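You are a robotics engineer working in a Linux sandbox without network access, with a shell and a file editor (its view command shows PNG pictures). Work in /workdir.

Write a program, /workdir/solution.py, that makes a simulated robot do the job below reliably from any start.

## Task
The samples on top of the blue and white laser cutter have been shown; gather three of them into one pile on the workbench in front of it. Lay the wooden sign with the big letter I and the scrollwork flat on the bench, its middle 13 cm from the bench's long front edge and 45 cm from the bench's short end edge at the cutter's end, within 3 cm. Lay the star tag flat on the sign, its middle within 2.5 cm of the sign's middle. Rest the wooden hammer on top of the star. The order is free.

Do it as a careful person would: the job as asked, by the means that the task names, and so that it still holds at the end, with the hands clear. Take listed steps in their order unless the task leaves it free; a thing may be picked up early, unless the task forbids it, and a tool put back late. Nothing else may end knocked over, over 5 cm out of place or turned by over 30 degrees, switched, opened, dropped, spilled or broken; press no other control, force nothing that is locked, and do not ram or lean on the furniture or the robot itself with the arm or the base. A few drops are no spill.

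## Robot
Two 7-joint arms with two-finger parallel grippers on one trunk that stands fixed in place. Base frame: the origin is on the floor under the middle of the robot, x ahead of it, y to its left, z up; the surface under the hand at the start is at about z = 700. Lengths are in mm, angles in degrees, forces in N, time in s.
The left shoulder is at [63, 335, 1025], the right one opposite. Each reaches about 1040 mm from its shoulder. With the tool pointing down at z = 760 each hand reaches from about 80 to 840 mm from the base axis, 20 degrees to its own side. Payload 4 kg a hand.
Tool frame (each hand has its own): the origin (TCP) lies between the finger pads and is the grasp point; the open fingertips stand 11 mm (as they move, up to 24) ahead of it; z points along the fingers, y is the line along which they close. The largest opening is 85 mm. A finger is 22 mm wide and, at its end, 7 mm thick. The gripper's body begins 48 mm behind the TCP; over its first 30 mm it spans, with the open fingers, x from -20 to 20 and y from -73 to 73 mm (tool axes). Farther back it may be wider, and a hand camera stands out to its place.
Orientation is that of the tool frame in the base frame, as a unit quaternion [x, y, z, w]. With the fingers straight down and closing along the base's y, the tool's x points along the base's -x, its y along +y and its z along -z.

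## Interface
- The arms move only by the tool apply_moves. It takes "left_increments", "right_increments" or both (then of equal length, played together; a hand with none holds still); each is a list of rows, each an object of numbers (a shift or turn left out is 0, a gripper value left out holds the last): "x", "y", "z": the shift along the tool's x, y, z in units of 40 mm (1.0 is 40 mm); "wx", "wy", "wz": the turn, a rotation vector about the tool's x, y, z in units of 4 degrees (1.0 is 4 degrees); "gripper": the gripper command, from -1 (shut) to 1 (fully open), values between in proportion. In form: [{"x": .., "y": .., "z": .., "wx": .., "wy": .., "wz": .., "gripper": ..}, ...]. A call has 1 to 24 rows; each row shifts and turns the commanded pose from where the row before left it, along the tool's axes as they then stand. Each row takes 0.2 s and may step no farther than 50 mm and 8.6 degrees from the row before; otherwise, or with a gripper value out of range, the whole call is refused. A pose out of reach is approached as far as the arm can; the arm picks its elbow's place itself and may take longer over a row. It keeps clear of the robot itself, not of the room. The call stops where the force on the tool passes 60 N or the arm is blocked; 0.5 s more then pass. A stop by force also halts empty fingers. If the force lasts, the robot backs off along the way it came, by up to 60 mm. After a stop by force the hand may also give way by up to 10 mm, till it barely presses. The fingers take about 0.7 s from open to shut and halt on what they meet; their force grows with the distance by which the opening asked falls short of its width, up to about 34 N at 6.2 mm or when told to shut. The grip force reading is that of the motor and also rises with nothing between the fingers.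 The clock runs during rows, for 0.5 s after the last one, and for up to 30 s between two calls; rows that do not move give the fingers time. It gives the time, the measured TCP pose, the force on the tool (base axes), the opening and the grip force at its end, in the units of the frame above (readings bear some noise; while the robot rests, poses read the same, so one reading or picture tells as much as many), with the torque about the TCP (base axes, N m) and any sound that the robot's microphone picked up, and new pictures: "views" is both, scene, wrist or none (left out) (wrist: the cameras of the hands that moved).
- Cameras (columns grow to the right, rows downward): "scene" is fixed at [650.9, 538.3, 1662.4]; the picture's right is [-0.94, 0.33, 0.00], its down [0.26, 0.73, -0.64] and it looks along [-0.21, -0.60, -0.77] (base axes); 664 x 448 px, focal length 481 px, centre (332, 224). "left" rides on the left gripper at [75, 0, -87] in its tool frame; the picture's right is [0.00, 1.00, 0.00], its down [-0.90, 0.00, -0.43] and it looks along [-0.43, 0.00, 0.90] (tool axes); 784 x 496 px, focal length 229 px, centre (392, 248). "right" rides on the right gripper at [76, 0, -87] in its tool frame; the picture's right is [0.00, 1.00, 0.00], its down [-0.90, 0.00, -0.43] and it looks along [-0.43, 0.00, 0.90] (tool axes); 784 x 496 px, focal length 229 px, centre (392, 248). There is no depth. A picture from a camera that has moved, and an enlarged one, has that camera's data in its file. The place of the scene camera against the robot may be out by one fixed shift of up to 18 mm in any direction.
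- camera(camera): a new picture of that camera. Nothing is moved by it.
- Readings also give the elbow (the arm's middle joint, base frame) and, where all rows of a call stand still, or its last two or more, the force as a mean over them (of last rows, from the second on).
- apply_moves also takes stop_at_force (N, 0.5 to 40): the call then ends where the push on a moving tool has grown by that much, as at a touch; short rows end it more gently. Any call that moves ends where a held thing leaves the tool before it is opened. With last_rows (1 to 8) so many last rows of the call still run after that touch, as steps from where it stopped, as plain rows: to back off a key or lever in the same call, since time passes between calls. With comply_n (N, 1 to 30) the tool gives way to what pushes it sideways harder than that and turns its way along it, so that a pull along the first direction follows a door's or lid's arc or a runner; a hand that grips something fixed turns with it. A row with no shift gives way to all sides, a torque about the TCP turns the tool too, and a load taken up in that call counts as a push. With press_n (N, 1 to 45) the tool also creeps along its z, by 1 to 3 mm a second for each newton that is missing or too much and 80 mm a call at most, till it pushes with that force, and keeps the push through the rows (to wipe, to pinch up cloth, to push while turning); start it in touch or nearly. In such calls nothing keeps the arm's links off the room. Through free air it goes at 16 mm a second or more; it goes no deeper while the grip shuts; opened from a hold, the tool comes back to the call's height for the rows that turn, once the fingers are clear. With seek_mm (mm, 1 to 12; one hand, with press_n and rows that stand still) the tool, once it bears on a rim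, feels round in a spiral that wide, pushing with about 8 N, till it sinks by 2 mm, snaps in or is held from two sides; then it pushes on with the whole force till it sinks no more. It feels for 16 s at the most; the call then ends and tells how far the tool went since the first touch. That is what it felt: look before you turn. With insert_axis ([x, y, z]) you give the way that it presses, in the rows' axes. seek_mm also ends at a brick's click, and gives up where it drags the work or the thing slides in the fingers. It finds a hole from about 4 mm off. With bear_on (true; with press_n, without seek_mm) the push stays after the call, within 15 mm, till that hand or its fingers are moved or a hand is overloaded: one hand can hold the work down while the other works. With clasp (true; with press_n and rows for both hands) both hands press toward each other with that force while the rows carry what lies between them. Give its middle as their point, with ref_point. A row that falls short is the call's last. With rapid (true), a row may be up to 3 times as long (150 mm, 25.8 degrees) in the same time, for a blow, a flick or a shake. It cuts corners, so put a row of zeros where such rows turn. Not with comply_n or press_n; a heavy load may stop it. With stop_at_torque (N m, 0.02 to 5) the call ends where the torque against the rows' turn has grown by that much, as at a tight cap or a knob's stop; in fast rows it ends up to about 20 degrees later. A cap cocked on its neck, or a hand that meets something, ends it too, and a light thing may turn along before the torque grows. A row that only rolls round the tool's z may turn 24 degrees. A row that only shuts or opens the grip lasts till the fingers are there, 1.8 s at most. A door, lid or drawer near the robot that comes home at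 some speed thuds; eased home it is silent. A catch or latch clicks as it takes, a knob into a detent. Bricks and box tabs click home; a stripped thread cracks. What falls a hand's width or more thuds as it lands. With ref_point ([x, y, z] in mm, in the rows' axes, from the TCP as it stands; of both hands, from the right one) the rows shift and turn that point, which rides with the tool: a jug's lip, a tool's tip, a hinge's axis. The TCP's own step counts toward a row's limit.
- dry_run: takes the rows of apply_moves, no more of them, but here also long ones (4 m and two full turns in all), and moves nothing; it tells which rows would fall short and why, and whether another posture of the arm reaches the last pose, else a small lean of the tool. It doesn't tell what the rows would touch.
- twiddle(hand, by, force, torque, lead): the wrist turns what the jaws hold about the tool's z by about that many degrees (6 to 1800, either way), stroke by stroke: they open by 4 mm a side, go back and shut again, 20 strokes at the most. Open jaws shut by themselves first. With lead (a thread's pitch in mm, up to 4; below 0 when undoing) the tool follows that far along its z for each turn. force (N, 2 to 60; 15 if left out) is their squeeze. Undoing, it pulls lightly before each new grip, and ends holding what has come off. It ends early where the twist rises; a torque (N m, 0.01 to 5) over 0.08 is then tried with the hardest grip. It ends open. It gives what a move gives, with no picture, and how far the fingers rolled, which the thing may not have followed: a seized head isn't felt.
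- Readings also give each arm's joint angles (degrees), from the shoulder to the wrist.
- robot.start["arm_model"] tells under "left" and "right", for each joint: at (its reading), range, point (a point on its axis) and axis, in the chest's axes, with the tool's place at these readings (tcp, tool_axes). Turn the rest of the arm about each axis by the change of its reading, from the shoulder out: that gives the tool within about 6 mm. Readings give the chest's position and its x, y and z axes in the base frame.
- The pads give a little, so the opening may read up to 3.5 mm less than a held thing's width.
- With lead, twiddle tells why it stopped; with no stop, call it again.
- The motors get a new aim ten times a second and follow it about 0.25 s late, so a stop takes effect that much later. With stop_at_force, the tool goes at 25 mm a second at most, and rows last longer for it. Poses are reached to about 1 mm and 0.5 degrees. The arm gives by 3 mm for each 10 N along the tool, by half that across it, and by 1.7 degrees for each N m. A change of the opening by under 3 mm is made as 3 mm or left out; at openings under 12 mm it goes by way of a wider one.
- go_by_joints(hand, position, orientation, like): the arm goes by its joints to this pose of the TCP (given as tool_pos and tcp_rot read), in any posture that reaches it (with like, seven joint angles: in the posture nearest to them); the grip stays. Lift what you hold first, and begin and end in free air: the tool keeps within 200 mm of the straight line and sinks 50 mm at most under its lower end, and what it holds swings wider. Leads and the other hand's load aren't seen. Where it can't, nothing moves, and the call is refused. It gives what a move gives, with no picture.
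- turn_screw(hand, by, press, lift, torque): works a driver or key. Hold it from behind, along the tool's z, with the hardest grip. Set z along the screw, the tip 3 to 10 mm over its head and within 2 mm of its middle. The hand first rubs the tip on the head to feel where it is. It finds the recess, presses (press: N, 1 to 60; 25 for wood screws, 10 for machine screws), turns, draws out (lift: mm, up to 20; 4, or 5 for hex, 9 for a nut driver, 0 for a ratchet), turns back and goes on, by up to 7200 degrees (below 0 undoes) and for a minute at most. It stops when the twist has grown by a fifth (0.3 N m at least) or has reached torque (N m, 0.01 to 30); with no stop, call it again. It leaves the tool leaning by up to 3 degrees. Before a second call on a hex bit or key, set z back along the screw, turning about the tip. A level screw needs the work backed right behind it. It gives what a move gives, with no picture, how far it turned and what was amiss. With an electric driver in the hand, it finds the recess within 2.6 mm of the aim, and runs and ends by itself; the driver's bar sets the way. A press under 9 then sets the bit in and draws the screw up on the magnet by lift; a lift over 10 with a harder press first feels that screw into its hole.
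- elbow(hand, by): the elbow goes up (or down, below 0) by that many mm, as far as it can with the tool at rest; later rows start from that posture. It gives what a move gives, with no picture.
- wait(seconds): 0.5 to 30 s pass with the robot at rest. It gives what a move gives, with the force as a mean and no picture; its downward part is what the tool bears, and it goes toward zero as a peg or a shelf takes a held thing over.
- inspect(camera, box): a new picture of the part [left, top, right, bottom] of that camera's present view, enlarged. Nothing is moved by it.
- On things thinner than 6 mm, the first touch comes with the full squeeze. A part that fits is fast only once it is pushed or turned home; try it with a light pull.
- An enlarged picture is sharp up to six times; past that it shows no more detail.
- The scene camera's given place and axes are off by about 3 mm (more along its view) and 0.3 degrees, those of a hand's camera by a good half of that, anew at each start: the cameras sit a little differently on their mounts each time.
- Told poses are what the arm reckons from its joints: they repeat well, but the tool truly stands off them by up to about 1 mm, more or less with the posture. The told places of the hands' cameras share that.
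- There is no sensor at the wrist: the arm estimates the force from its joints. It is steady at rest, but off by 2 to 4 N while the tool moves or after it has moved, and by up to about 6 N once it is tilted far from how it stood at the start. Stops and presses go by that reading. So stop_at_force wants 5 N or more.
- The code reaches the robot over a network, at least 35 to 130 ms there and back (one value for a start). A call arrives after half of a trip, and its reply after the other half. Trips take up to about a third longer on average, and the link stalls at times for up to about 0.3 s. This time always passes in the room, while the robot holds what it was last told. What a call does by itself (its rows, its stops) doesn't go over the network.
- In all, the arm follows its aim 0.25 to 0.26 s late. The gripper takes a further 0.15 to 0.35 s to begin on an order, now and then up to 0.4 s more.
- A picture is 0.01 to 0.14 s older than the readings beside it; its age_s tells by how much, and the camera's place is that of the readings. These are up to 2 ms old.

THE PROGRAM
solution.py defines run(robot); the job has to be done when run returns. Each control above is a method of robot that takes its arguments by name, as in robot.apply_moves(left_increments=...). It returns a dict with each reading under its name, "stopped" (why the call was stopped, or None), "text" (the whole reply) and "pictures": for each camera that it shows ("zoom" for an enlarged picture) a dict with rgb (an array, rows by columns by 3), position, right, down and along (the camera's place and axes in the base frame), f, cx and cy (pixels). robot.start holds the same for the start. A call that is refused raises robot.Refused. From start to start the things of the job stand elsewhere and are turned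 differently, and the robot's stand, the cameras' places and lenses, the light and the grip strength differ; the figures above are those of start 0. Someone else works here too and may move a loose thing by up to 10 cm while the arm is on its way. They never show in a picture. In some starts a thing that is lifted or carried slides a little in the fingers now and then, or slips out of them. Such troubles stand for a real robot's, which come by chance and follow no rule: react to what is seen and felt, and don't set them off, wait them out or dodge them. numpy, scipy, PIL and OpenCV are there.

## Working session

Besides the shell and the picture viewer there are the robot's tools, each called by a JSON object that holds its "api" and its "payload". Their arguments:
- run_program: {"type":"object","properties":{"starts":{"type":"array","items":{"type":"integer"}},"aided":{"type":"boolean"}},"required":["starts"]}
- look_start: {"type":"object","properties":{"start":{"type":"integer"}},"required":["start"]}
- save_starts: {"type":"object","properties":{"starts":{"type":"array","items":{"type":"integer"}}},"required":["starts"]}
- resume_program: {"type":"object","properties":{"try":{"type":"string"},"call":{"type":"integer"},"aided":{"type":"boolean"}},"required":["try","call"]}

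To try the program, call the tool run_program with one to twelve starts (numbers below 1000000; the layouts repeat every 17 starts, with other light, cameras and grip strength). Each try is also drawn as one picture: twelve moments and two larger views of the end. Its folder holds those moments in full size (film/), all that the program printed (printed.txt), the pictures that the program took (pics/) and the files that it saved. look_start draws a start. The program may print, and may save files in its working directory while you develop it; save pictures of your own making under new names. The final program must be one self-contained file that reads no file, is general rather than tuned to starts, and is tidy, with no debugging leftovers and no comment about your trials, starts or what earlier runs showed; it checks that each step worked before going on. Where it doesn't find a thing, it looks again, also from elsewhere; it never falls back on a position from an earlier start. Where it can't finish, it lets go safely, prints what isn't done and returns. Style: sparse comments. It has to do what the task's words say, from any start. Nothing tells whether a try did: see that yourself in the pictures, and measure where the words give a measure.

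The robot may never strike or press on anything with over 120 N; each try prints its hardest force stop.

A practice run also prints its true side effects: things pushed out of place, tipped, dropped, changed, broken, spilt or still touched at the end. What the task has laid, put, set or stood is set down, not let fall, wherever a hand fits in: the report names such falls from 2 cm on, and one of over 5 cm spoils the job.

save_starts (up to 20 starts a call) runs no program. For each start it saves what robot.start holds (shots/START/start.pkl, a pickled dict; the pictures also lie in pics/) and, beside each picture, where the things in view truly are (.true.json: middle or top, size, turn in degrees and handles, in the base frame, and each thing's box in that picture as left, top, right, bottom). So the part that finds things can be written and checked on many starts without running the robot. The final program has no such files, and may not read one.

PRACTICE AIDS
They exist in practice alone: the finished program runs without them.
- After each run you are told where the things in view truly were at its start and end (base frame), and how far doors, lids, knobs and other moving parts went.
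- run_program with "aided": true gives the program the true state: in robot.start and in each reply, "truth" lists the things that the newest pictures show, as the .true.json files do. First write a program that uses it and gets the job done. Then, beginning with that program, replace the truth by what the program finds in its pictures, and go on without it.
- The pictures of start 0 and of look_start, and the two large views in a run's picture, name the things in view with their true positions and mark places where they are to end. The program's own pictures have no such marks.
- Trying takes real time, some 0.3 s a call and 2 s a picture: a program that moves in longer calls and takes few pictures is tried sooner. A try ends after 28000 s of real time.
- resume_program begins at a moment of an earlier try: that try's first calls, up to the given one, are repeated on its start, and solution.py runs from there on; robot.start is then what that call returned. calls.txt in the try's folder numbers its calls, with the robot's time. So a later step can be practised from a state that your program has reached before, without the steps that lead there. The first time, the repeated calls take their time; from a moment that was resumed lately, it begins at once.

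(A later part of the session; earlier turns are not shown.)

{"api": "run_program", "payload": {"starts": [47,48,49,50,51,52,53,54,55,56,57,58]}}

```text
start 47: the program ran to its end; ended at 143 s after 81 calls; force stops 0; side effects: none; picture: runs/019_start47/film.png
truly, at the start (base frame, mm): monogram sign middle [719.0, 99.0, 951.0], turned -90.0 degrees; bench front top [360.0, -570.0, 700.0], turned -90.0 degrees; star tag middle [651.0, -174.0, 951.0], turned -90.0 degrees; wooden hammer middle [672.0, 301.0, 959.0], turned -44.0 degrees; laser power switch middle [640.0, -273.0, 952.0], turned to 11.0 degrees (shut -11.0, open 11.0); beam ready key middle [677.0, -239.0, 954.0], slid to -0.0 (shut 0.0, open 3.0); test pulse key middle [677.0, -287.0, 954.0], slid to -0.0 (shut 0.0, open 3.0); pumpkin tag middle [740.0, -75.0, 951.0], turned -90.0 degrees; tube current knob middle [715.0, -289.0, 959.0], turned to 81.0 degrees (shut 0.0, open 270.0); spider cutout middle [748.0, -59.0, 957.0], turned -36.0 degrees; spider cutout middle [747.0, -63.0, 954.0], turned -38.0 degrees; heart tag middle [787.0, -192.0, 960.0], turned -90.0 degrees; heart tag middle [789.0, -186.0, 957.0], turned -87.0 degrees; heart tag middle [789.0, -186.0, 954.0], turned -87.0 degrees; heart tag middle [790.0, -186.0, 951.0], turned -87.0 degrees; laser lid middle [722.0, 153.0, 945.0], turned to -0.0 degrees (shut 0.0, open 100.0)
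truly, at the end (base frame, mm): monogram sign middle [362.0, 144.0, 701.0], turned -30.0 degrees; bench front top [360.0, -570.0, 700.0], turned -90.0 degrees; star tag middle [367.0, 137.0, 704.0], turned -132.0 degrees; wooden hammer middle [346.0, 139.0, 715.0], turned -11.0 degrees; laser power switch middle [640.0, -273.0, 952.0], turned to 11.0 degrees (shut -11.0, open 11.0); test pulse key middle [677.0, -287.0, 954.0], slid to -0.0 (shut 0.0, open 3.0); tube current knob middle [715.0, -289.0, 959.0], turned to 81.0 degrees (shut 0.0, open 270.0); beam ready key middle [677.0, -239.0, 954.0], slid to -0.0 (shut 0.0, open 3.0); design dial middle [550.0, -710.0, 749.0], turned to 50.0 degrees (shut 0.0, open 100.0); start key middle [548.0, -767.0, 740.0], slid to -0.0 (shut 0.0, open 3.0); stop key middle [548.0, -805.0, 740.0], slid to -0.0 (shut 0.0, open 3.0); console lead middle [517.0, -335.0, 703.0]; pump switch middle [802.0, -771.0, 839.0], turned to -11.0 degrees (shut -11.0, open 11.0); coin middle [700.0, -695.0, 701.0], turned -90.0 degrees
truly, parts that move: laser power switch turns from -11 (shut) to 11 (open) degrees: 11 at the start, 11 to 11 on the way, 11 at the end; beam ready key slides from 0 (shut) to 3 (open) mm: -0 at the start, -0 to -0 on the way, -0 at the end; test pulse key slides from 0 (shut) to 3 (open) mm: -0 at the start, -0 to -0 on the way, -0 at the end; tube current knob turns from 0 (shut) to 270 (open) degrees: 81 at the start, 81 to 81 on the way, 81 at the end; laser lid turns from 0 (shut) to 100 (open) degrees: -0 at the start, -0 to -0 on the way, -0 at the end; design dial turns from 0 (shut) to 100 (open) degrees: 50 at the start, 50 to 50 on the way, 50 at the end; start key slides from 0 (shut) to 3 (open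) mm: -0 at the start, -0 to -0 on the way, -0 at the end; stop key slides from 0 (shut) to 3 (open) mm: -0 at the start, -0 to -0 on the way, -0 at the end
The pile is complete.

start 48: the program ran to its end; ended at 240 s after 146 calls; force stops 0; side effects: monogram was dropped, not set down; monogram sign was let fall 11 cm into its place; picture: runs/019_start48/film.png
truly, at the start (base frame, mm): monogram sign middle [769.0, -1.0, 951.0], turned -90.0 degrees; bench front top [410.0, -670.0, 700.0], turned -90.0 degrees; star tag middle [701.0, -274.0, 951.0], turned -90.0 degrees; wooden hammer middle [740.0, 185.0, 959.0], turned -159.0 degrees; laser power switch middle [690.0, -373.0, 952.0], turned to 11.0 degrees (shut -11.0, open 11.0); beam ready key middle [726.0, -339.0, 954.0], slid to -0.0 (shut 0.0, open 3.0); pumpkin tag middle [790.0, -175.0, 951.0], turned -90.0 degrees; spider cutout middle [798.0, -159.0, 957.0], turned -36.0 degrees; test pulse key middle [727.0, -387.0, 954.0], slid to -0.0 (shut 0.0, open 3.0); spider cutout middle [797.0, -163.0, 954.0], turned -38.0 degrees; tube current knob middle [764.0, -389.0, 959.0], turned to 81.0 degrees (shut 0.0, open 270.0)
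truly, at the end (base frame, mm): monogram sign middle [408.0, 44.0, 701.0], turned -110.0 degrees; bench front top [410.0, -670.0, 700.0], turned -90.0 degrees; star tag middle [408.0, 46.0, 704.0], turned 0.0 degrees; wooden hammer middle [422.0, 50.0, 715.0], turned -167.0 degrees; laser power switch middle [690.0, -373.0, 952.0], turned to 11.0 degrees (shut -11.0, open 11.0); test pulse key middle [727.0, -387.0, 954.0], slid to -0.0 (shut 0.0, open 3.0); tube current knob middle [764.0, -389.0, 959.0], turned to 81.0 degrees (shut 0.0, open 270.0); beam ready key middle [726.0, -339.0, 954.0], slid to -0.0 (shut 0.0, open 3.0); console lead middle [567.0, -435.0, 703.0]; design dial middle [600.0, -810.0, 749.0], turned to 50.0 degrees (shut 0.0, open 100.0); heart tag middle [837.0, -292.0, 960.0], turned -90.0 degrees; heart tag middle [839.0, -286.0, 957.0], turned -87.0 degrees; heart tag middle [840.0, -286.0, 951.0], turned -87.0 degrees
truly, parts that move: laser power switch turns from -11 (shut) to 11 (open) degrees: 11 at the start, 11 to 11 on the way, 11 at the end; beam ready key slides from 0 (shut) to 3 (open) mm: -0 at the start, -0 to -0 on the way, -0 at the end; test pulse key slides from 0 (shut) to 3 (open) mm: -0 at the start, -0 to -0 on the way, -0 at the end; tube current knob turns from 0 (shut) to 270 (open) degrees: 81 at the start, 81 to 81 on the way, 81 at the end; design dial turns from 0 (shut) to 100 (open) degrees: 50 at the start, 50 to 50 on the way, 50 at the end; laser lid turns from 0 (shut) to 100 (open) degrees: -0 at the start, -0 to -0 on the way, -0 at the end
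The pile is complete.

start 49: the program ran to its end; ended at 160 s after 86 calls; force stops 0; side effects: none; picture: runs/019_start49/film.png
truly, at the start (base frame, mm): monogram sign middle [722.0, 126.0, 951.0], turned -90.0 degrees; bench front top [410.0, -570.0, 700.0], turned -90.0 degrees; star tag middle [701.0, -174.0, 951.0], turned -90.0 degrees; wooden hammer middle [858.0, 319.0, 959.0], turned 162.0 degrees; laser power switch middle [690.0, -273.0, 952.0], turned to 11.0 degrees (shut -11.0, open 11.0); beam ready key middle [727.0, -239.0, 954.0], slid to -0.0 (shut 0.0, open 3.0)
truly, at the end (base frame, mm): monogram sign middle [409.0, 140.0, 701.0], turned -53.0 degrees; bench front top [410.0, -570.0, 700.0], turned -90.0 degrees; star tag middle [413.0, 143.0, 704.0], turned -24.0 degrees; wooden hammer middle [408.0, 153.0, 715.0], turned -119.0 degrees; laser power switch middle [690.0, -273.0, 952.0], turned to 11.0 degrees (shut -11.0, open 11.0); test pulse key middle [727.0, -287.0, 954.0], slid to -0.0 (shut 0.0, open 3.0); tube current knob middle [765.0, -289.0, 959.0], turned to 81.0 degrees (shut 0.0, open 270.0); design dial middle [600.0, -710.0, 749.0], turned to 50.0 degrees (shut 0.0, open 100.0); beam ready key middle [727.0, -239.0, 954.0], slid to -0.0 (shut 0.0, open 3.0); start key middle [598.0, -767.0, 740.0], slid to -0.0 (shut 0.0, open 3.0); console lead middle [567.0, -335.0, 703.0]; stop key middle [598.0, -805.0, 740.0], slid to -0.0 (shut 0.0, open 3.0)
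truly, parts that move: laser power switch turns from -11 (shut) to 11 (open) degrees: 11 at the start, 11 to 11 on the way, 11 at the end; beam ready key slides from 0 (shut) to 3 (open) mm: -0 at the start, -0 to -0 on the way, -0 at the end; test pulse key slides from 0 (shut) to 3 (open) mm: -0 at the start, -0 to -0 on the way, -0 at the end; tube current knob turns from 0 (shut) to 270 (open) degrees: 81 at the start, 81 to 81 on the way, 81 at the end; design dial turns from 0 (shut) to 100 (open) degrees: 50 at the start, 50 to 50 on the way, 50 at the end; start key slides from 0 (shut) to 3 (open) mm: -0 at the start, -0 to -0 on the way, -0 at the end; stop key slides from 0 (shut) to 3 (open) mm: -0 at the start, -0 to -0 on the way, -0 at the end; laser lid turns from 0 (shut) to 100 (open) degrees: -0 at the start, -0 to -0 on the way, -0 at the end
The pile is complete.

start 50: the program ran to its end; ended at 153 s after 84 calls; force stops 0; side effects: none; picture: runs/019_start50/film.png
truly, at the start (base frame, mm): monogram sign middle [719.0, 49.0, 951.0], turned -90.0 degrees; bench front top [360.0, -620.0, 700.0], turned -90.0 degrees; star tag middle [651.0, -224.0, 951.0], turned -90.0 degrees; wooden hammer middle [652.0, 224.0, 959.0], turned 165.0 degrees; laser lid middle [722.0, 103.0, 945.0], turned to -0.0 degrees (shut 0.0, open 100.0); laser power switch middle [640.0, -323.0, 952.0], turned to 11.0 degrees (shut -11.0, open 11.0); beam ready key middle [677.0, -289.0, 954.0], slid to -0.0 (shut 0.0, open 3.0); pumpkin tag middle [740.0, -125.0, 951.0], turned -90.0 degrees; spider cutout middle [748.0, -109.0, 957.0], turned -36.0 degrees; spider cutout middle [747.0, -113.0, 954.0], turned -38.0 degrees; test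 pulse key middle [677.0, -337.0, 954.0], slid to -0.0 (shut 0.0, open 3.0)
truly, at the end (base frame, mm): monogram sign middle [365.0, 90.0, 701.0], turned -50.0 degrees; bench front top [360.0, -620.0, 700.0], turned -90.0 degrees; star tag middle [365.0, 94.0, 704.0], turned 0.0 degrees; wooden hammer middle [379.0, 77.0, 715.0], turned 121.0 degrees; laser power switch middle [640.0, -323.0, 952.0], turned to 11.0 degrees (shut -11.0, open 11.0); test pulse key middle [677.0, -337.0, 954.0], slid to -0.0 (shut 0.0, open 3.0); tube current knob middle [715.0, -339.0, 959.0], turned to 81.0 degrees (shut 0.0, open 270.0); beam ready key middle [677.0, -289.0, 954.0], slid to -0.0 (shut 0.0, open 3.0); design dial middle [550.0, -760.0, 749.0], turned to 50.0 degrees (shut 0.0, open 100.0); white string middle [539.0, 397.0, 701.0]; console lead middle [517.0, -385.0, 703.0]; plywood pumpkin face middle [905.0, -355.0, 1041.0], turned -99.0 degrees; heart tag middle [787.0, -242.0, 960.0], turned -90.0 degrees; pumpkin face cutout middle [906.0, -353.0, 1033.0], turned -98.0 degrees; pumpkin face cutout middle [906.0, -353.0, 1030.0], turned -98.0 degrees; pumpkin face cutout middle [906.0, -353.0, 1027.0], turned -97.0 degrees
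truly, parts that move: laser lid turns from 0 (shut) to 100 (open) degrees: -0 at the start, -0 to -0 on the way, -0 at the end; laser power switch turns from -11 (shut) to 11 (open) degrees: 11 at the start, 11 to 11 on the way, 11 at the end; beam ready key slides from 0 (shut) to 3 (open) mm: -0 at the start, -0 to -0 on the way, -0 at the end; test pulse key slides from 0 (shut) to 3 (open) mm: -0 at the start, -0 to -0 on the way, -0 at the end; tube current knob turns from 0 (shut) to 270 (open) degrees: 81 at the start, 81 to 81 on the way, 81 at the end; design dial turns from 0 (shut) to 100 (open) degrees: 50 at the start, 50 to 50 on the way, 50 at the end
The pile is complete.

start 51: the program ran to its end; ended at 325 s after 206 calls; force stops 0; side effects: none; picture: runs/019_start51/film.png
truly, at the start (base frame, mm): monogram sign middle [719.0, 49.0, 951.0], turned -90.0 degrees; bench front top [360.0, -620.0, 700.0], turned -90.0 degrees; star tag middle [651.0, -224.0, 951.0], turned -90.0 degrees; wooden hammer middle [700.0, 221.0, 959.0], turned 29.0 degrees; laser power switch middle [640.0, -323.0, 952.0], turned to 11.0 degrees (shut -11.0, open 11.0); beam ready key middle [677.0, -289.0, 954.0], slid to -0.0 (shut 0.0, open 3.0); pumpkin tag middle [740.0, -125.0, 951.0], turned -90.0 degrees; spider cutout middle [748.0, -109.0, 957.0], turned -36.0 degrees; spider cutout middle [747.0, -113.0, 954.0], turned -38.0 degrees; test pulse key middle [677.0, -337.0, 954.0], slid to -0.0 (shut 0.0, open 3.0); tube current knob middle [715.0, -339.0, 959.0], turned to 81.0 degrees (shut 0.0, open 270.0); heart tag middle [787.0, -242.0, 960.0], turned -90.0 degrees; heart tag middle [789.0, -236.0, 957.0], turned -87.0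 degrees; heart tag middle [789.0, -236.0, 954.0], turned -87.0 degrees; heart tag middle [790.0, -236.0, 951.0], turned -87.0 degrees; laser lid middle [722.0, 103.0, 945.0], turned to -0.0 degrees (shut 0.0, open 100.0)
truly, at the end (base frame, mm): monogram sign middle [358.0, 90.0, 701.0], turned -51.0 degrees; bench front top [360.0, -620.0, 700.0], turned -90.0 degrees; star tag middle [358.0, 94.0, 704.0], turned 3.0 degrees; wooden hammer middle [341.0, 84.0, 715.0], turned -23.0 degrees; laser power switch middle [640.0, -323.0, 952.0], turned to 11.0 degrees (shut -11.0, open 11.0); test pulse key middle [677.0, -337.0, 954.0], slid to -0.0 (shut 0.0, open 3.0); tube current knob middle [715.0, -339.0, 959.0], turned to 81.0 degrees (shut 0.0, open 270.0); beam ready key middle [677.0, -289.0, 954.0], slid to -0.0 (shut 0.0, open 3.0); design dial middle [550.0, -760.0, 749.0], turned to 50.0 degrees (shut 0.0, open 100.0); console lead middle [517.0, -385.0, 703.0]; heart tag middle [787.0, -242.0, 960.0], turned -90.0 degrees; start key middle [548.0, -817.0, 740.0], slid to -0.0 (shut 0.0, open 3.0); heart tag middle [789.0, -236.0, 957.0], turned -87.0 degrees
truly, parts that move: laser power switch turns from -11 (shut) to 11 (open) degrees: 11 at the start, 11 to 11 on the way, 11 at the end; beam ready key slides from 0 (shut) to 3 (open) mm: -0 at the start, -0 to -0 on the way, -0 at the end; test pulse key slides from 0 (shut) to 3 (open) mm: -0 at the start, -0 to -0 on the way, -0 at the end; tube current knob turns from 0 (shut) to 270 (open) degrees: 81 at the start, 81 to 81 on the way, 81 at the end; laser lid turns from 0 (shut) to 100 (open) degrees: -0 at the start, -0 to -0 on the way, -0 at the end; design dial turns from 0 (shut)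 to 100 (open) degrees: 50 at the start, 50 to 50 on the way, 50 at the end; start key slides from 0 (shut) to 3 (open) mm: -0 at the start, -0 to -0 on the way, -0 at the end
The pile is complete.

start 52: the program ran to its end; ended at 193 s after 104 calls; force stops 0; side effects: none; picture: runs/019_start52/film.png
truly, at the start (base frame, mm): monogram sign middle [769.0, 49.0, 951.0], turned -90.0 degrees; bench front top [410.0, -620.0, 700.0], turned -90.0 degrees; star tag middle [701.0, -224.0, 951.0], turned -90.0 degrees; wooden hammer middle [775.0, 279.0, 959.0], turned -15.0 degrees; laser power switch middle [690.0, -323.0, 952.0], turned to 11.0 degrees (shut -11.0, open 11.0); beam ready key middle [727.0, -289.0, 954.0], slid to -0.0 (shut 0.0, open 3.0); pumpkin tag middle [790.0, -125.0, 951.0], turned -90.0 degrees; spider cutout middle [798.0, -109.0, 957.0], turned -36.0 degrees; spider cutout middle [797.0, -113.0, 954.0], turned -38.0 degrees; test pulse key middle [727.0, -337.0, 954.0], slid to -0.0 (shut 0.0, open 3.0); laser lid middle [772.0, 103.0, 945.0], turned to -0.0 degrees (shut 0.0, open 100.0); tube current knob middle [765.0, -339.0, 959.0], turned to 81.0 degrees (shut 0.0, open 270.0)
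truly, at the end (base frame, mm): monogram sign middle [413.0, 90.0, 701.0], turned -50.0 degrees; bench front top [410.0, -620.0, 700.0], turned -90.0 degrees; star tag middle [413.0, 89.0, 704.0], turned -24.0 degrees; wooden hammer middle [399.0, 72.0, 715.0], turned 25.0 degrees; laser power switch middle [690.0, -323.0, 952.0], turned to 11.0 degrees (shut -11.0, open 11.0); test pulse key middle [727.0, -337.0, 954.0], slid to -0.0 (shut 0.0, open 3.0); tube current knob middle [765.0, -339.0, 959.0], turned to 81.0 degrees (shut 0.0, open 270.0); beam ready key middle [727.0, -289.0, 954.0], slid to -0.0 (shut 0.0, open 3.0); design dial middle [600.0, -760.0, 749.0], turned to 50.0 degrees (shut 0.0, open 100.0); console lead middle [567.0, -385.0, 703.0]; start key middle [598.0, -817.0, 740.0], slid to -0.0 (shut 0.0, open 3.0)
truly, parts that move: laser power switch turns from -11 (shut) to 11 (open) degrees: 11 at the start, 11 to 11 on the way, 11 at the end; beam ready key slides from 0 (shut) to 3 (open) mm: -0 at the start, -0 to -0 on the way, -0 at the end; test pulse key slides from 0 (shut) to 3 (open) mm: -0 at the start, -0 to -0 on the way, -0 at the end; laser lid turns from 0 (shut) to 100 (open) degrees: -0 at the start, -0 to -0 on the way, -0 at the end; tube current knob turns from 0 (shut) to 270 (open) degrees: 81 at the start, 81 to 81 on the way, 81 at the end; design dial turns from 0 (shut) to 100 (open) degrees: 50 at the start, 50 to 50 on the way, 50 at the end; start key slides from 0 (shut) to 3 (open) mm: -0 at the start, -0 to -0 on the way, -0 at the end
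The pile is complete.

start 53: the program ran to its end; ended at 186 s after 105 calls; force stops 0; side effects: none; picture: runs/019_start53/film.png
truly, at the start (base frame, mm): monogram sign middle [669.0, -1.0, 951.0], turned -90.0 degrees; bench front top [310.0, -670.0, 700.0], turned -90.0 degrees; star tag middle [601.0, -273.0, 951.0], turned -90.0 degrees; wooden hammer middle [640.0, 188.0, 959.0], turned 11.0 degrees; laser power switch middle [590.0, -373.0, 952.0], turned to 11.0 degrees (shut -11.0, open 11.0); beam ready key middle [627.0, -339.0, 954.0], slid to -0.0 (shut 0.0, open 3.0); test pulse key middle [627.0, -387.0, 954.0], slid to -0.0 (shut 0.0, open 3.0); pumpkin tag middle [690.0, -175.0, 951.0], turned -90.0 degrees; laser lid middle [672.0, 53.0, 945.0], turned to -0.0 degrees (shut 0.0, open 100.0); spider cutout middle [698.0, -159.0, 957.0], turned -35.0 degrees; spider cutout middle [697.0, -162.0, 954.0], turned -38.0 degrees; tube current knob middle [665.0, -389.0, 959.0], turned to 81.0 degrees (shut 0.0, open 270.0); heart tag middle [737.0, -292.0, 960.0], turned -90.0 degrees; heart tag middle [739.0, -286.0, 957.0], turned -87.0 degrees; heart tag middle [739.0, -286.0, 954.0], turned -87.0 degrees; heart tag middle [740.0, -286.0, 951.0], turned -87.0 degrees
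truly, at the end (base frame, mm): monogram sign middle [311.0, 40.0, 701.0], turned -63.0 degrees; bench front top [310.0, -670.0, 700.0], turned -90.0 degrees; star tag middle [314.0, 36.0, 704.0], turned -133.0 degrees; wooden hammer middle [295.0, 37.0, 715.0], turned -12.0 degrees; laser power switch middle [590.0, -373.0, 952.0], turned to 11.0 degrees (shut -11.0, open 11.0); test pulse key middle [627.0, -387.0, 954.0], slid to -0.0 (shut 0.0, open 3.0); tube current knob middle [665.0, -389.0, 959.0], turned to 81.0 degrees (shut 0.0, open 270.0); beam ready key middle [627.0, -339.0, 954.0], slid to -0.0 (shut 0.0, open 3.0); ammeter needle middle [670.0, -330.0, 953.0], turned to 0.0 degrees (shut 0.0, open 84.0); heart tag middle [737.0, -292.0, 960.0], turned -90.0 degrees; heart tag middle [739.0, -286.0, 957.0], turned -87.0 degrees; console lead middle [467.0, -435.0, 703.0]; design dial middle [500.0, -810.0, 749.0], turned to 50.0 degrees (shut 0.0, open 100.0); pumpkin tag middle [690.0, -175.0, 951.0], turned -90.0 degrees; spider cutout middle [697.0, -162.0, 954.0], turned -38.0 degrees; spider cutout middle [698.0, -159.0, 957.0], turned -35.0 degrees
truly, parts that move: laser power switch turns from -11 (shut) to 11 (open) degrees: 11 at the start, 11 to 11 on the way, 11 at the end; beam ready key slides from 0 (shut) to 3 (open) mm: -0 at the start, -0 to -0 on the way, -0 at the end; test pulse key slides from 0 (shut) to 3 (open) mm: -0 at the start, -0 to -0 on the way, -0 at the end; laser lid turns from 0 (shut) to 100 (open) degrees: -0 at the start, -0 to -0 on the way, -0 at the end; tube current knob turns from 0 (shut) to 270 (open) degrees: 81 at the start, 81 to 81 on the way, 81 at the end; ammeter needle turns from 0 (shut) to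 84 (open) degrees: 0 at the start, 0 to 0 on the way, 0 at the end; design dial turns from 0 (shut) to 100 (open) degrees: 50 at the start, 50 to 50 on the way, 50 at the end
The pile is complete.

start 54: the program ran to its end; ended at 163 s after 87 calls; force stops 0; side effects: none; picture: runs/019_start54/film.png
truly, at the start (base frame, mm): monogram sign middle [669.0, 99.0, 951.0], turned -90.0 degrees; bench front top [310.0, -570.0, 700.0], turned -90.0 degrees; star tag middle [601.0, -174.0, 951.0], turned -90.0 degrees; wooden hammer middle [626.0, 317.0, 959.0], turned 105.0 degrees; laser power switch middle [590.0, -273.0, 952.0], turned to 11.0 degrees (shut -11.0, open 11.0); beam ready key middle [627.0, -239.0, 954.0], slid to -0.0 (shut 0.0, open 3.0); pumpkin tag middle [690.0, -75.0, 951.0], turned -90.0 degrees; spider cutout middle [698.0, -59.0, 957.0], turned -36.0 degrees; spider cutout middle [697.0, -63.0, 954.0], turned -38.0 degrees; test pulse key middle [627.0, -287.0, 954.0], slid to -0.0 (shut 0.0, open 3.0); laser lid middle [672.0, 153.0, 945.0], turned to -0.0 degrees (shut 0.0, open 100.0); tube current knob middle [665.0, -289.0, 959.0], turned to 81.0 degrees (shut 0.0, open 270.0)
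truly, at the end (base frame, mm): monogram sign middle [313.0, 141.0, 701.0], turned -30.0 degrees; bench front top [310.0, -570.0, 700.0], turned -90.0 degrees; star tag middle [315.0, 135.0, 704.0], turned -145.0 degrees; wooden hammer middle [297.0, 142.0, 715.0], turned -24.0 degrees; test pulse key middle [627.0, -287.0, 954.0], slid to -0.0 (shut 0.0, open 3.0); laser power switch middle [590.0, -273.0, 952.0], turned to 11.0 degrees (shut -11.0, open 11.0); tube current knob middle [665.0, -289.0, 959.0], turned to 81.0 degrees (shut 0.0, open 270.0); beam ready key middle [627.0, -239.0, 954.0], slid to -0.0 (shut 0.0, open 3.0); design dial middle [500.0, -710.0, 749.0], turned to 50.0 degrees (shut 0.0, open 100.0); start key middle [498.0, -767.0, 740.0], slid to -0.0 (shut 0.0, open 3.0); stop key middle [498.0, -805.0, 740.0], slid to -0.0 (shut 0.0, open 3.0); coin middle [650.0, -695.0, 701.0], turned -90.0 degrees; console lead middle [467.0, -335.0, 703.0]; heart tag middle [737.0, -192.0, 960.0], turned -90.0 degrees; laser lid middle [672.0, 153.0, 945.0], turned to -0.0 degrees (shut 0.0, open 100.0); heart tag middle [739.0, -186.0, 957.0], turned -87.0 degrees
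truly, parts that move: laser power switch turns from -11 (shut) to 11 (open) degrees: 11 at the start, 11 to 11 on the way, 11 at the end; beam ready key slides from 0 (shut) to 3 (open) mm: -0 at the start, -0 to -0 on the way, -0 at the end; test pulse key slides from 0 (shut) to 3 (open) mm: -0 at the start, -0 to -0 on the way, -0 at the end; laser lid turns from 0 (shut) to 100 (open) degrees: -0 at the start, -0 to -0 on the way, -0 at the end; tube current knob turns from 0 (shut) to 270 (open) degrees: 81 at the start, 81 to 81 on the way, 81 at the end; design dial turns from 0 (shut) to 100 (open) degrees: 50 at the start, 50 to 50 on the way, 50 at the end; start key slides from 0 (shut) to 3 (open) mm: -0 at the start, -0 to -0 on the way, -0 at the end; pump switch turns from -11 (shut) to 11 (open) degrees: -11 at the start, -11 to -11 on the way, -11 at the end
The pile is complete.

start 55: the program ran to its end; ended at 157 s after 85 calls; force stops 0; side effects: none; picture: runs/019_start55/film.png
truly, at the start (base frame, mm): monogram sign middle [719.0, 49.0, 951.0], turned -90.0 degrees; bench front top [360.0, -620.0, 700.0], turned -90.0 degrees; star tag middle [651.0, -224.0, 951.0], turned -90.0 degrees; wooden hammer middle [657.0, 253.0, 959.0], turned 39.0 degrees; laser lid middle [722.0, 103.0, 945.0], turned to -0.0 degrees (shut 0.0, open 100.0); laser power switch middle [640.0, -323.0, 952.0], turned to 11.0 degrees (shut -11.0, open 11.0); beam ready key middle [677.0, -289.0, 954.0], slid to -0.0 (shut 0.0, open 3.0); spare lead middle [536.0, 150.0, 703.0]; board scrap middle [533.0, 134.0, 701.0], turned -90.0 degrees; pumpkin tag middle [740.0, -125.0, 951.0], turned -90.0 degrees
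truly, at the end (base frame, mm): monogram sign middle [363.0, 89.0, 701.0], turned -51.0 degrees; bench front top [360.0, -620.0, 700.0], turned -90.0 degrees; star tag middle [366.0, 97.0, 704.0], turned 0.0 degrees; wooden hammer middle [346.0, 87.0, 715.0], turned -23.0 degrees; laser power switch middle [640.0, -323.0, 952.0], turned to 11.0 degrees (shut -11.0, open 11.0); test pulse key middle [677.0, -337.0, 954.0], slid to -0.0 (shut 0.0, open 3.0); tube current knob middle [715.0, -339.0, 959.0], turned to 81.0 degrees (shut 0.0, open 270.0); beam ready key middle [677.0, -289.0, 954.0], slid to -0.0 (shut 0.0, open 3.0); design dial middle [550.0, -760.0, 749.0], turned to 50.0 degrees (shut 0.0, open 100.0); console lead middle [517.0, -385.0, 703.0]; heart tag middle [787.0, -242.0, 960.0], turned -90.0 degrees; start key middle [548.0, -817.0, 740.0], slid to -0.0 (shut 0.0, open 3.0); heart tag middle [789.0, -236.0, 957.0], turned -87.0 degrees
truly, parts that move: laser lid turns from 0 (shut) to 100 (open) degrees: -0 at the start, -0 to -0 on the way, -0 at the end; laser power switch turns from -11 (shut) to 11 (open) degrees: 11 at the start, 11 to 11 on the way, 11 at the end; beam ready key slides from 0 (shut) to 3 (open) mm: -0 at the start, -0 to -0 on the way, -0 at the end; test pulse key slides from 0 (shut) to 3 (open) mm: -0 at the start, -0 to -0 on the way, -0 at the end; tube current knob turns from 0 (shut) to 270 (open) degrees: 81 at the start, 81 to 81 on the way, 81 at the end; design dial turns from 0 (shut) to 100 (open) degrees: 50 at the start, 50 to 50 on the way, 50 at the end; start key slides from 0 (shut) to 3 (open) mm: -0 at the start, -0 to -0 on the way, -0 at the end
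The pile is complete.

start 56: the program ran to its end; ended at 241 s after 149 calls; force stops 0; side effects: none; picture: runs/019_start56/film.png
truly, at the start (base frame, mm): monogram sign middle [719.0, 49.0, 951.0], turned -90.0 degrees; bench front top [360.0, -620.0, 700.0], turned -90.0 degrees; star tag middle [651.0, -224.0, 951.0], turned -90.0 degrees; wooden hammer middle [740.0, 255.0, 959.0], turned -103.0 degrees; laser power switch middle [640.0, -323.0, 952.0], turned to 11.0 degrees (shut -11.0, open 11.0); beam ready key middle [677.0, -289.0, 954.0], slid to -0.0 (shut 0.0, open 3.0); laser lid middle [722.0, 103.0, 945.0], turned to -0.0 degrees (shut 0.0, open 100.0)
truly, at the end (base frame, mm): monogram sign middle [361.0, 90.0, 701.0], turned -50.0 degrees; bench front top [360.0, -620.0, 700.0], turned -90.0 degrees; star tag middle [356.0, 89.0, 704.0], turned 72.0 degrees; wooden hammer middle [353.0, 102.0, 715.0], turned -95.0 degrees; laser power switch middle [640.0, -323.0, 952.0], turned to 11.0 degrees (shut -11.0, open 11.0); test pulse key middle [677.0, -337.0, 954.0], slid to -0.0 (shut 0.0, open 3.0); tube current knob middle [715.0, -339.0, 959.0], turned to 81.0 degrees (shut 0.0, open 270.0); beam ready key middle [677.0, -289.0, 954.0], slid to -0.0 (shut 0.0, open 3.0); design dial middle [550.0, -760.0, 749.0], turned to 50.0 degrees (shut 0.0, open 100.0); white string middle [539.0, 397.0, 701.0]; console lead middle [517.0, -385.0, 703.0]; heart tag middle [787.0, -242.0, 960.0], turned -90.0 degrees; start key middle [548.0, -817.0, 740.0], slid to -0.0 (shut 0.0, open 3.0); heart tag middle [789.0, -236.0, 957.0], turned -87.0 degrees
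truly, parts that move: laser power switch turns from -11 (shut) to 11 (open) degrees: 11 at the start, 11 to 11 on the way, 11 at the end; beam ready key slides from 0 (shut) to 3 (open) mm: -0 at the start, -0 to -0 on the way, -0 at the end; laser lid turns from 0 (shut) to 100 (open) degrees: -0 at the start, -0 to -0 on the way, -0 at the end; test pulse key slides from 0 (shut) to 3 (open) mm: -0 at the start, -0 to -0 on the way, -0 at the end; tube current knob turns from 0 (shut) to 270 (open) degrees: 81 at the start, 81 to 81 on the way, 81 at the end; design dial turns from 0 (shut) to 100 (open) degrees: 50 at the start, 50 to 50 on the way, 50 at the end; start key slides from 0 (shut) to 3 (open) mm: -0 at the start, -0 to -0 on the way, -0 at the end
The pile is complete.

start 57: the program ran to its end; ended at 158 s after 89 calls; force stops 0; side effects: none; picture: runs/019_start57/film.png
truly, at the start (base frame, mm): monogram sign middle [719.0, 99.0, 951.0], turned -90.0 degrees; bench front top [360.0, -570.0, 700.0], turned -90.0 degrees; star tag middle [651.0, -174.0, 951.0], turned -90.0 degrees; wooden hammer middle [706.0, 308.0, 959.0], turned -46.0 degrees; laser power switch middle [640.0, -273.0, 952.0], turned to 11.0 degrees (shut -11.0, open 11.0); beam ready key middle [677.0, -239.0, 954.0], slid to -0.0 (shut 0.0, open 3.0); pumpkin tag middle [740.0, -75.0, 951.0], turned -90.0 degrees; test pulse key middle [677.0, -287.0, 954.0], slid to -0.0 (shut 0.0, open 3.0); spider cutout middle [748.0, -59.0, 957.0], turned -36.0 degrees; spider cutout middle [747.0, -63.0, 954.0], turned -38.0 degrees
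truly, at the end (base frame, mm): monogram sign middle [362.0, 137.0, 701.0], turned -30.0 degrees; bench front top [360.0, -570.0, 700.0], turned -90.0 degrees; star tag middle [367.0, 131.0, 704.0], turned -133.0 degrees; wooden hammer middle [363.0, 121.0, 715.0], turned 61.0 degrees; laser power switch middle [640.0, -273.0, 952.0], turned to 11.0 degrees (shut -11.0, open 11.0); test pulse key middle [677.0, -287.0, 954.0], slid to -0.0 (shut 0.0, open 3.0); tube current knob middle [715.0, -289.0, 959.0], turned to 81.0 degrees (shut 0.0, open 270.0); beam ready key middle [677.0, -239.0, 954.0], slid to -0.0 (shut 0.0, open 3.0); design dial middle [550.0, -710.0, 749.0], turned to 50.0 degrees (shut 0.0, open 100.0); start key middle [548.0, -767.0, 740.0], slid to -0.0 (shut 0.0, open 3.0); stop key middle [548.0, -805.0, 740.0], slid to -0.0 (shut 0.0, open 3.0); console lead middle [517.0, -335.0, 703.0]; coin middle [700.0, -695.0, 701.0], turned -90.0 degrees
truly, parts that move: laser power switch turns from -11 (shut) to 11 (open) degrees: 11 at the start, 11 to 11 on the way, 11 at the end; beam ready key slides from 0 (shut) to 3 (open) mm: -0 at the start, -0 to -0 on the way, -0 at the end; test pulse key slides from 0 (shut) to 3 (open) mm: -0 at the start, -0 to -0 on the way, -0 at the end; tube current knob turns from 0 (shut) to 270 (open) degrees: 81 at the start, 81 to 81 on the way, 81 at the end; design dial turns from 0 (shut) to 100 (open) degrees: 50 at the start, 50 to 50 on the way, 50 at the end; start key slides from 0 (shut) to 3 (open) mm: -0 at the start, -0 to -0 on the way, -0 at the end; stop key slides from 0 (shut) to 3 (open) mm: -0 at the start, -0 to -0 on the way, -0 at the end; pump switch turns from -11 (shut) to 11 (open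) degrees: -11 at the start, -11 to -11 on the way, -11 at the end
The pile is complete.

start 58: the program ran to its end; ended at 156 s after 84 calls; force stops 0; side effects: none; picture: runs/019_start58/film.png
truly, at the start (base frame, mm): monogram sign middle [719.0, 49.0, 951.0], turned -90.0 degrees; bench front top [360.0, -620.0, 700.0], turned -90.0 degrees; star tag middle [651.0, -224.0, 951.0], turned -90.0 degrees; wooden hammer middle [676.0, 260.0, 959.0], turned 91.0 degrees; pumpkin tag middle [740.0, -125.0, 951.0], turned -90.0 degrees; laser power switch middle [640.0, -323.0, 952.0], turned to 11.0 degrees (shut -11.0, open 11.0); beam ready key middle [677.0, -289.0, 954.0], slid to -0.0 (shut 0.0, open 3.0); spider cutout middle [748.0, -109.0, 957.0], turned -36.0 degrees; spider cutout middle [747.0, -113.0, 954.0], turned -38.0 degrees; laser lid middle [722.0, 103.0, 945.0], turned to -0.0 degrees (shut 0.0, open 100.0); test pulse key middle [677.0, -337.0, 954.0], slid to -0.0 (shut 0.0, open 3.0); tube current knob middle [715.0, -339.0, 959.0], turned to 81.0 degrees (shut 0.0, open 270.0); heart tag middle [787.0, -242.0, 960.0], turned -90.0 degrees; heart tag middle [789.0, -236.0, 957.0], turned -87.0 degrees; heart tag middle [789.0, -236.0, 954.0], turned -87.0 degrees; heart tag middle [790.0, -236.0, 951.0], turned -87.0 degrees
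truly, at the end (base frame, mm): monogram sign middle [361.0, 91.0, 701.0], turned -49.0 degrees; bench front top [360.0, -620.0, 700.0], turned -90.0 degrees; star tag middle [362.0, 94.0, 704.0], turned 0.0 degrees; wooden hammer middle [374.0, 78.0, 715.0], turned 121.0 degrees; laser power switch middle [640.0, -323.0, 952.0], turned to 11.0 degrees (shut -11.0, open 11.0); test pulse key middle [677.0, -337.0, 954.0], slid to -0.0 (shut 0.0, open 3.0); tube current knob middle [715.0, -339.0, 959.0], turned to 81.0 degrees (shut 0.0, open 270.0); beam ready key middle [677.0, -289.0, 954.0], slid to -0.0 (shut 0.0, open 3.0); design dial middle [550.0, -760.0, 749.0], turned to 50.0 degrees (shut 0.0, open 100.0); white string middle [539.0, 397.0, 701.0]; console lead middle [517.0, -385.0, 703.0]; heart tag middle [787.0, -242.0, 960.0], turned -90.0 degrees; start key middle [548.0, -817.0, 740.0], slid to -0.0 (shut 0.0, open 3.0); heart tag middle [789.0, -236.0, 957.0], turned -87.0 degrees
truly, parts that move: laser power switch turns from -11 (shut) to 11 (open) degrees: 11 at the start, 11 to 11 on the way, 11 at the end; beam ready key slides from 0 (shut) to 3 (open) mm: -0 at the start, -0 to -0 on the way, -0 at the end; laser lid turns from 0 (shut) to 100 (open) degrees: -0 at the start, -0 to -0 on the way, -0 at the end; test pulse key slides from 0 (shut) to 3 (open) mm: -0 at the start, -0 to -0 on the way, -0 at the end; tube current knob turns from 0 (shut) to 270 (open) degrees: 81 at the start, 81 to 81 on the way, 81 at the end; design dial turns from 0 (shut) to 100 (open) degrees: 50 at the start, 50 to 50 on the way, 50 at the end; start key slides from 0 (shut) to 3 (open) mm: -0 at the start, -0 to -0 on the way, -0 at the end
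The pile is complete.
```

```bash
cd /workdir && head -5 runs/019_start48/calls.txt | cut -c1-250; grep -n -i -e left\ the -e stopped runs/019_start48/calls.txt | cut -c1-200 | head -30; ls runs/019_start48/pics | grep png | tr '\n' ' '; cat runs/019_start48/printed.txt
```

```text
1 6.9 s go_by_joints
2 13.8 s go_by_joints
3 14.3 s dry_run
4 17.3 s apply_moves
5 18.3 s apply_moves
000_left.png 000_right.png 000_scene.png 007_left.png 011_left.png 016_left.png 037_left.png 042_left.png 065_left.png 070_left.png 094_left.png 101_right.png 125_right.png 132_left.png 149_left.png 154_left.png 175_left.png The pile is complete.
```

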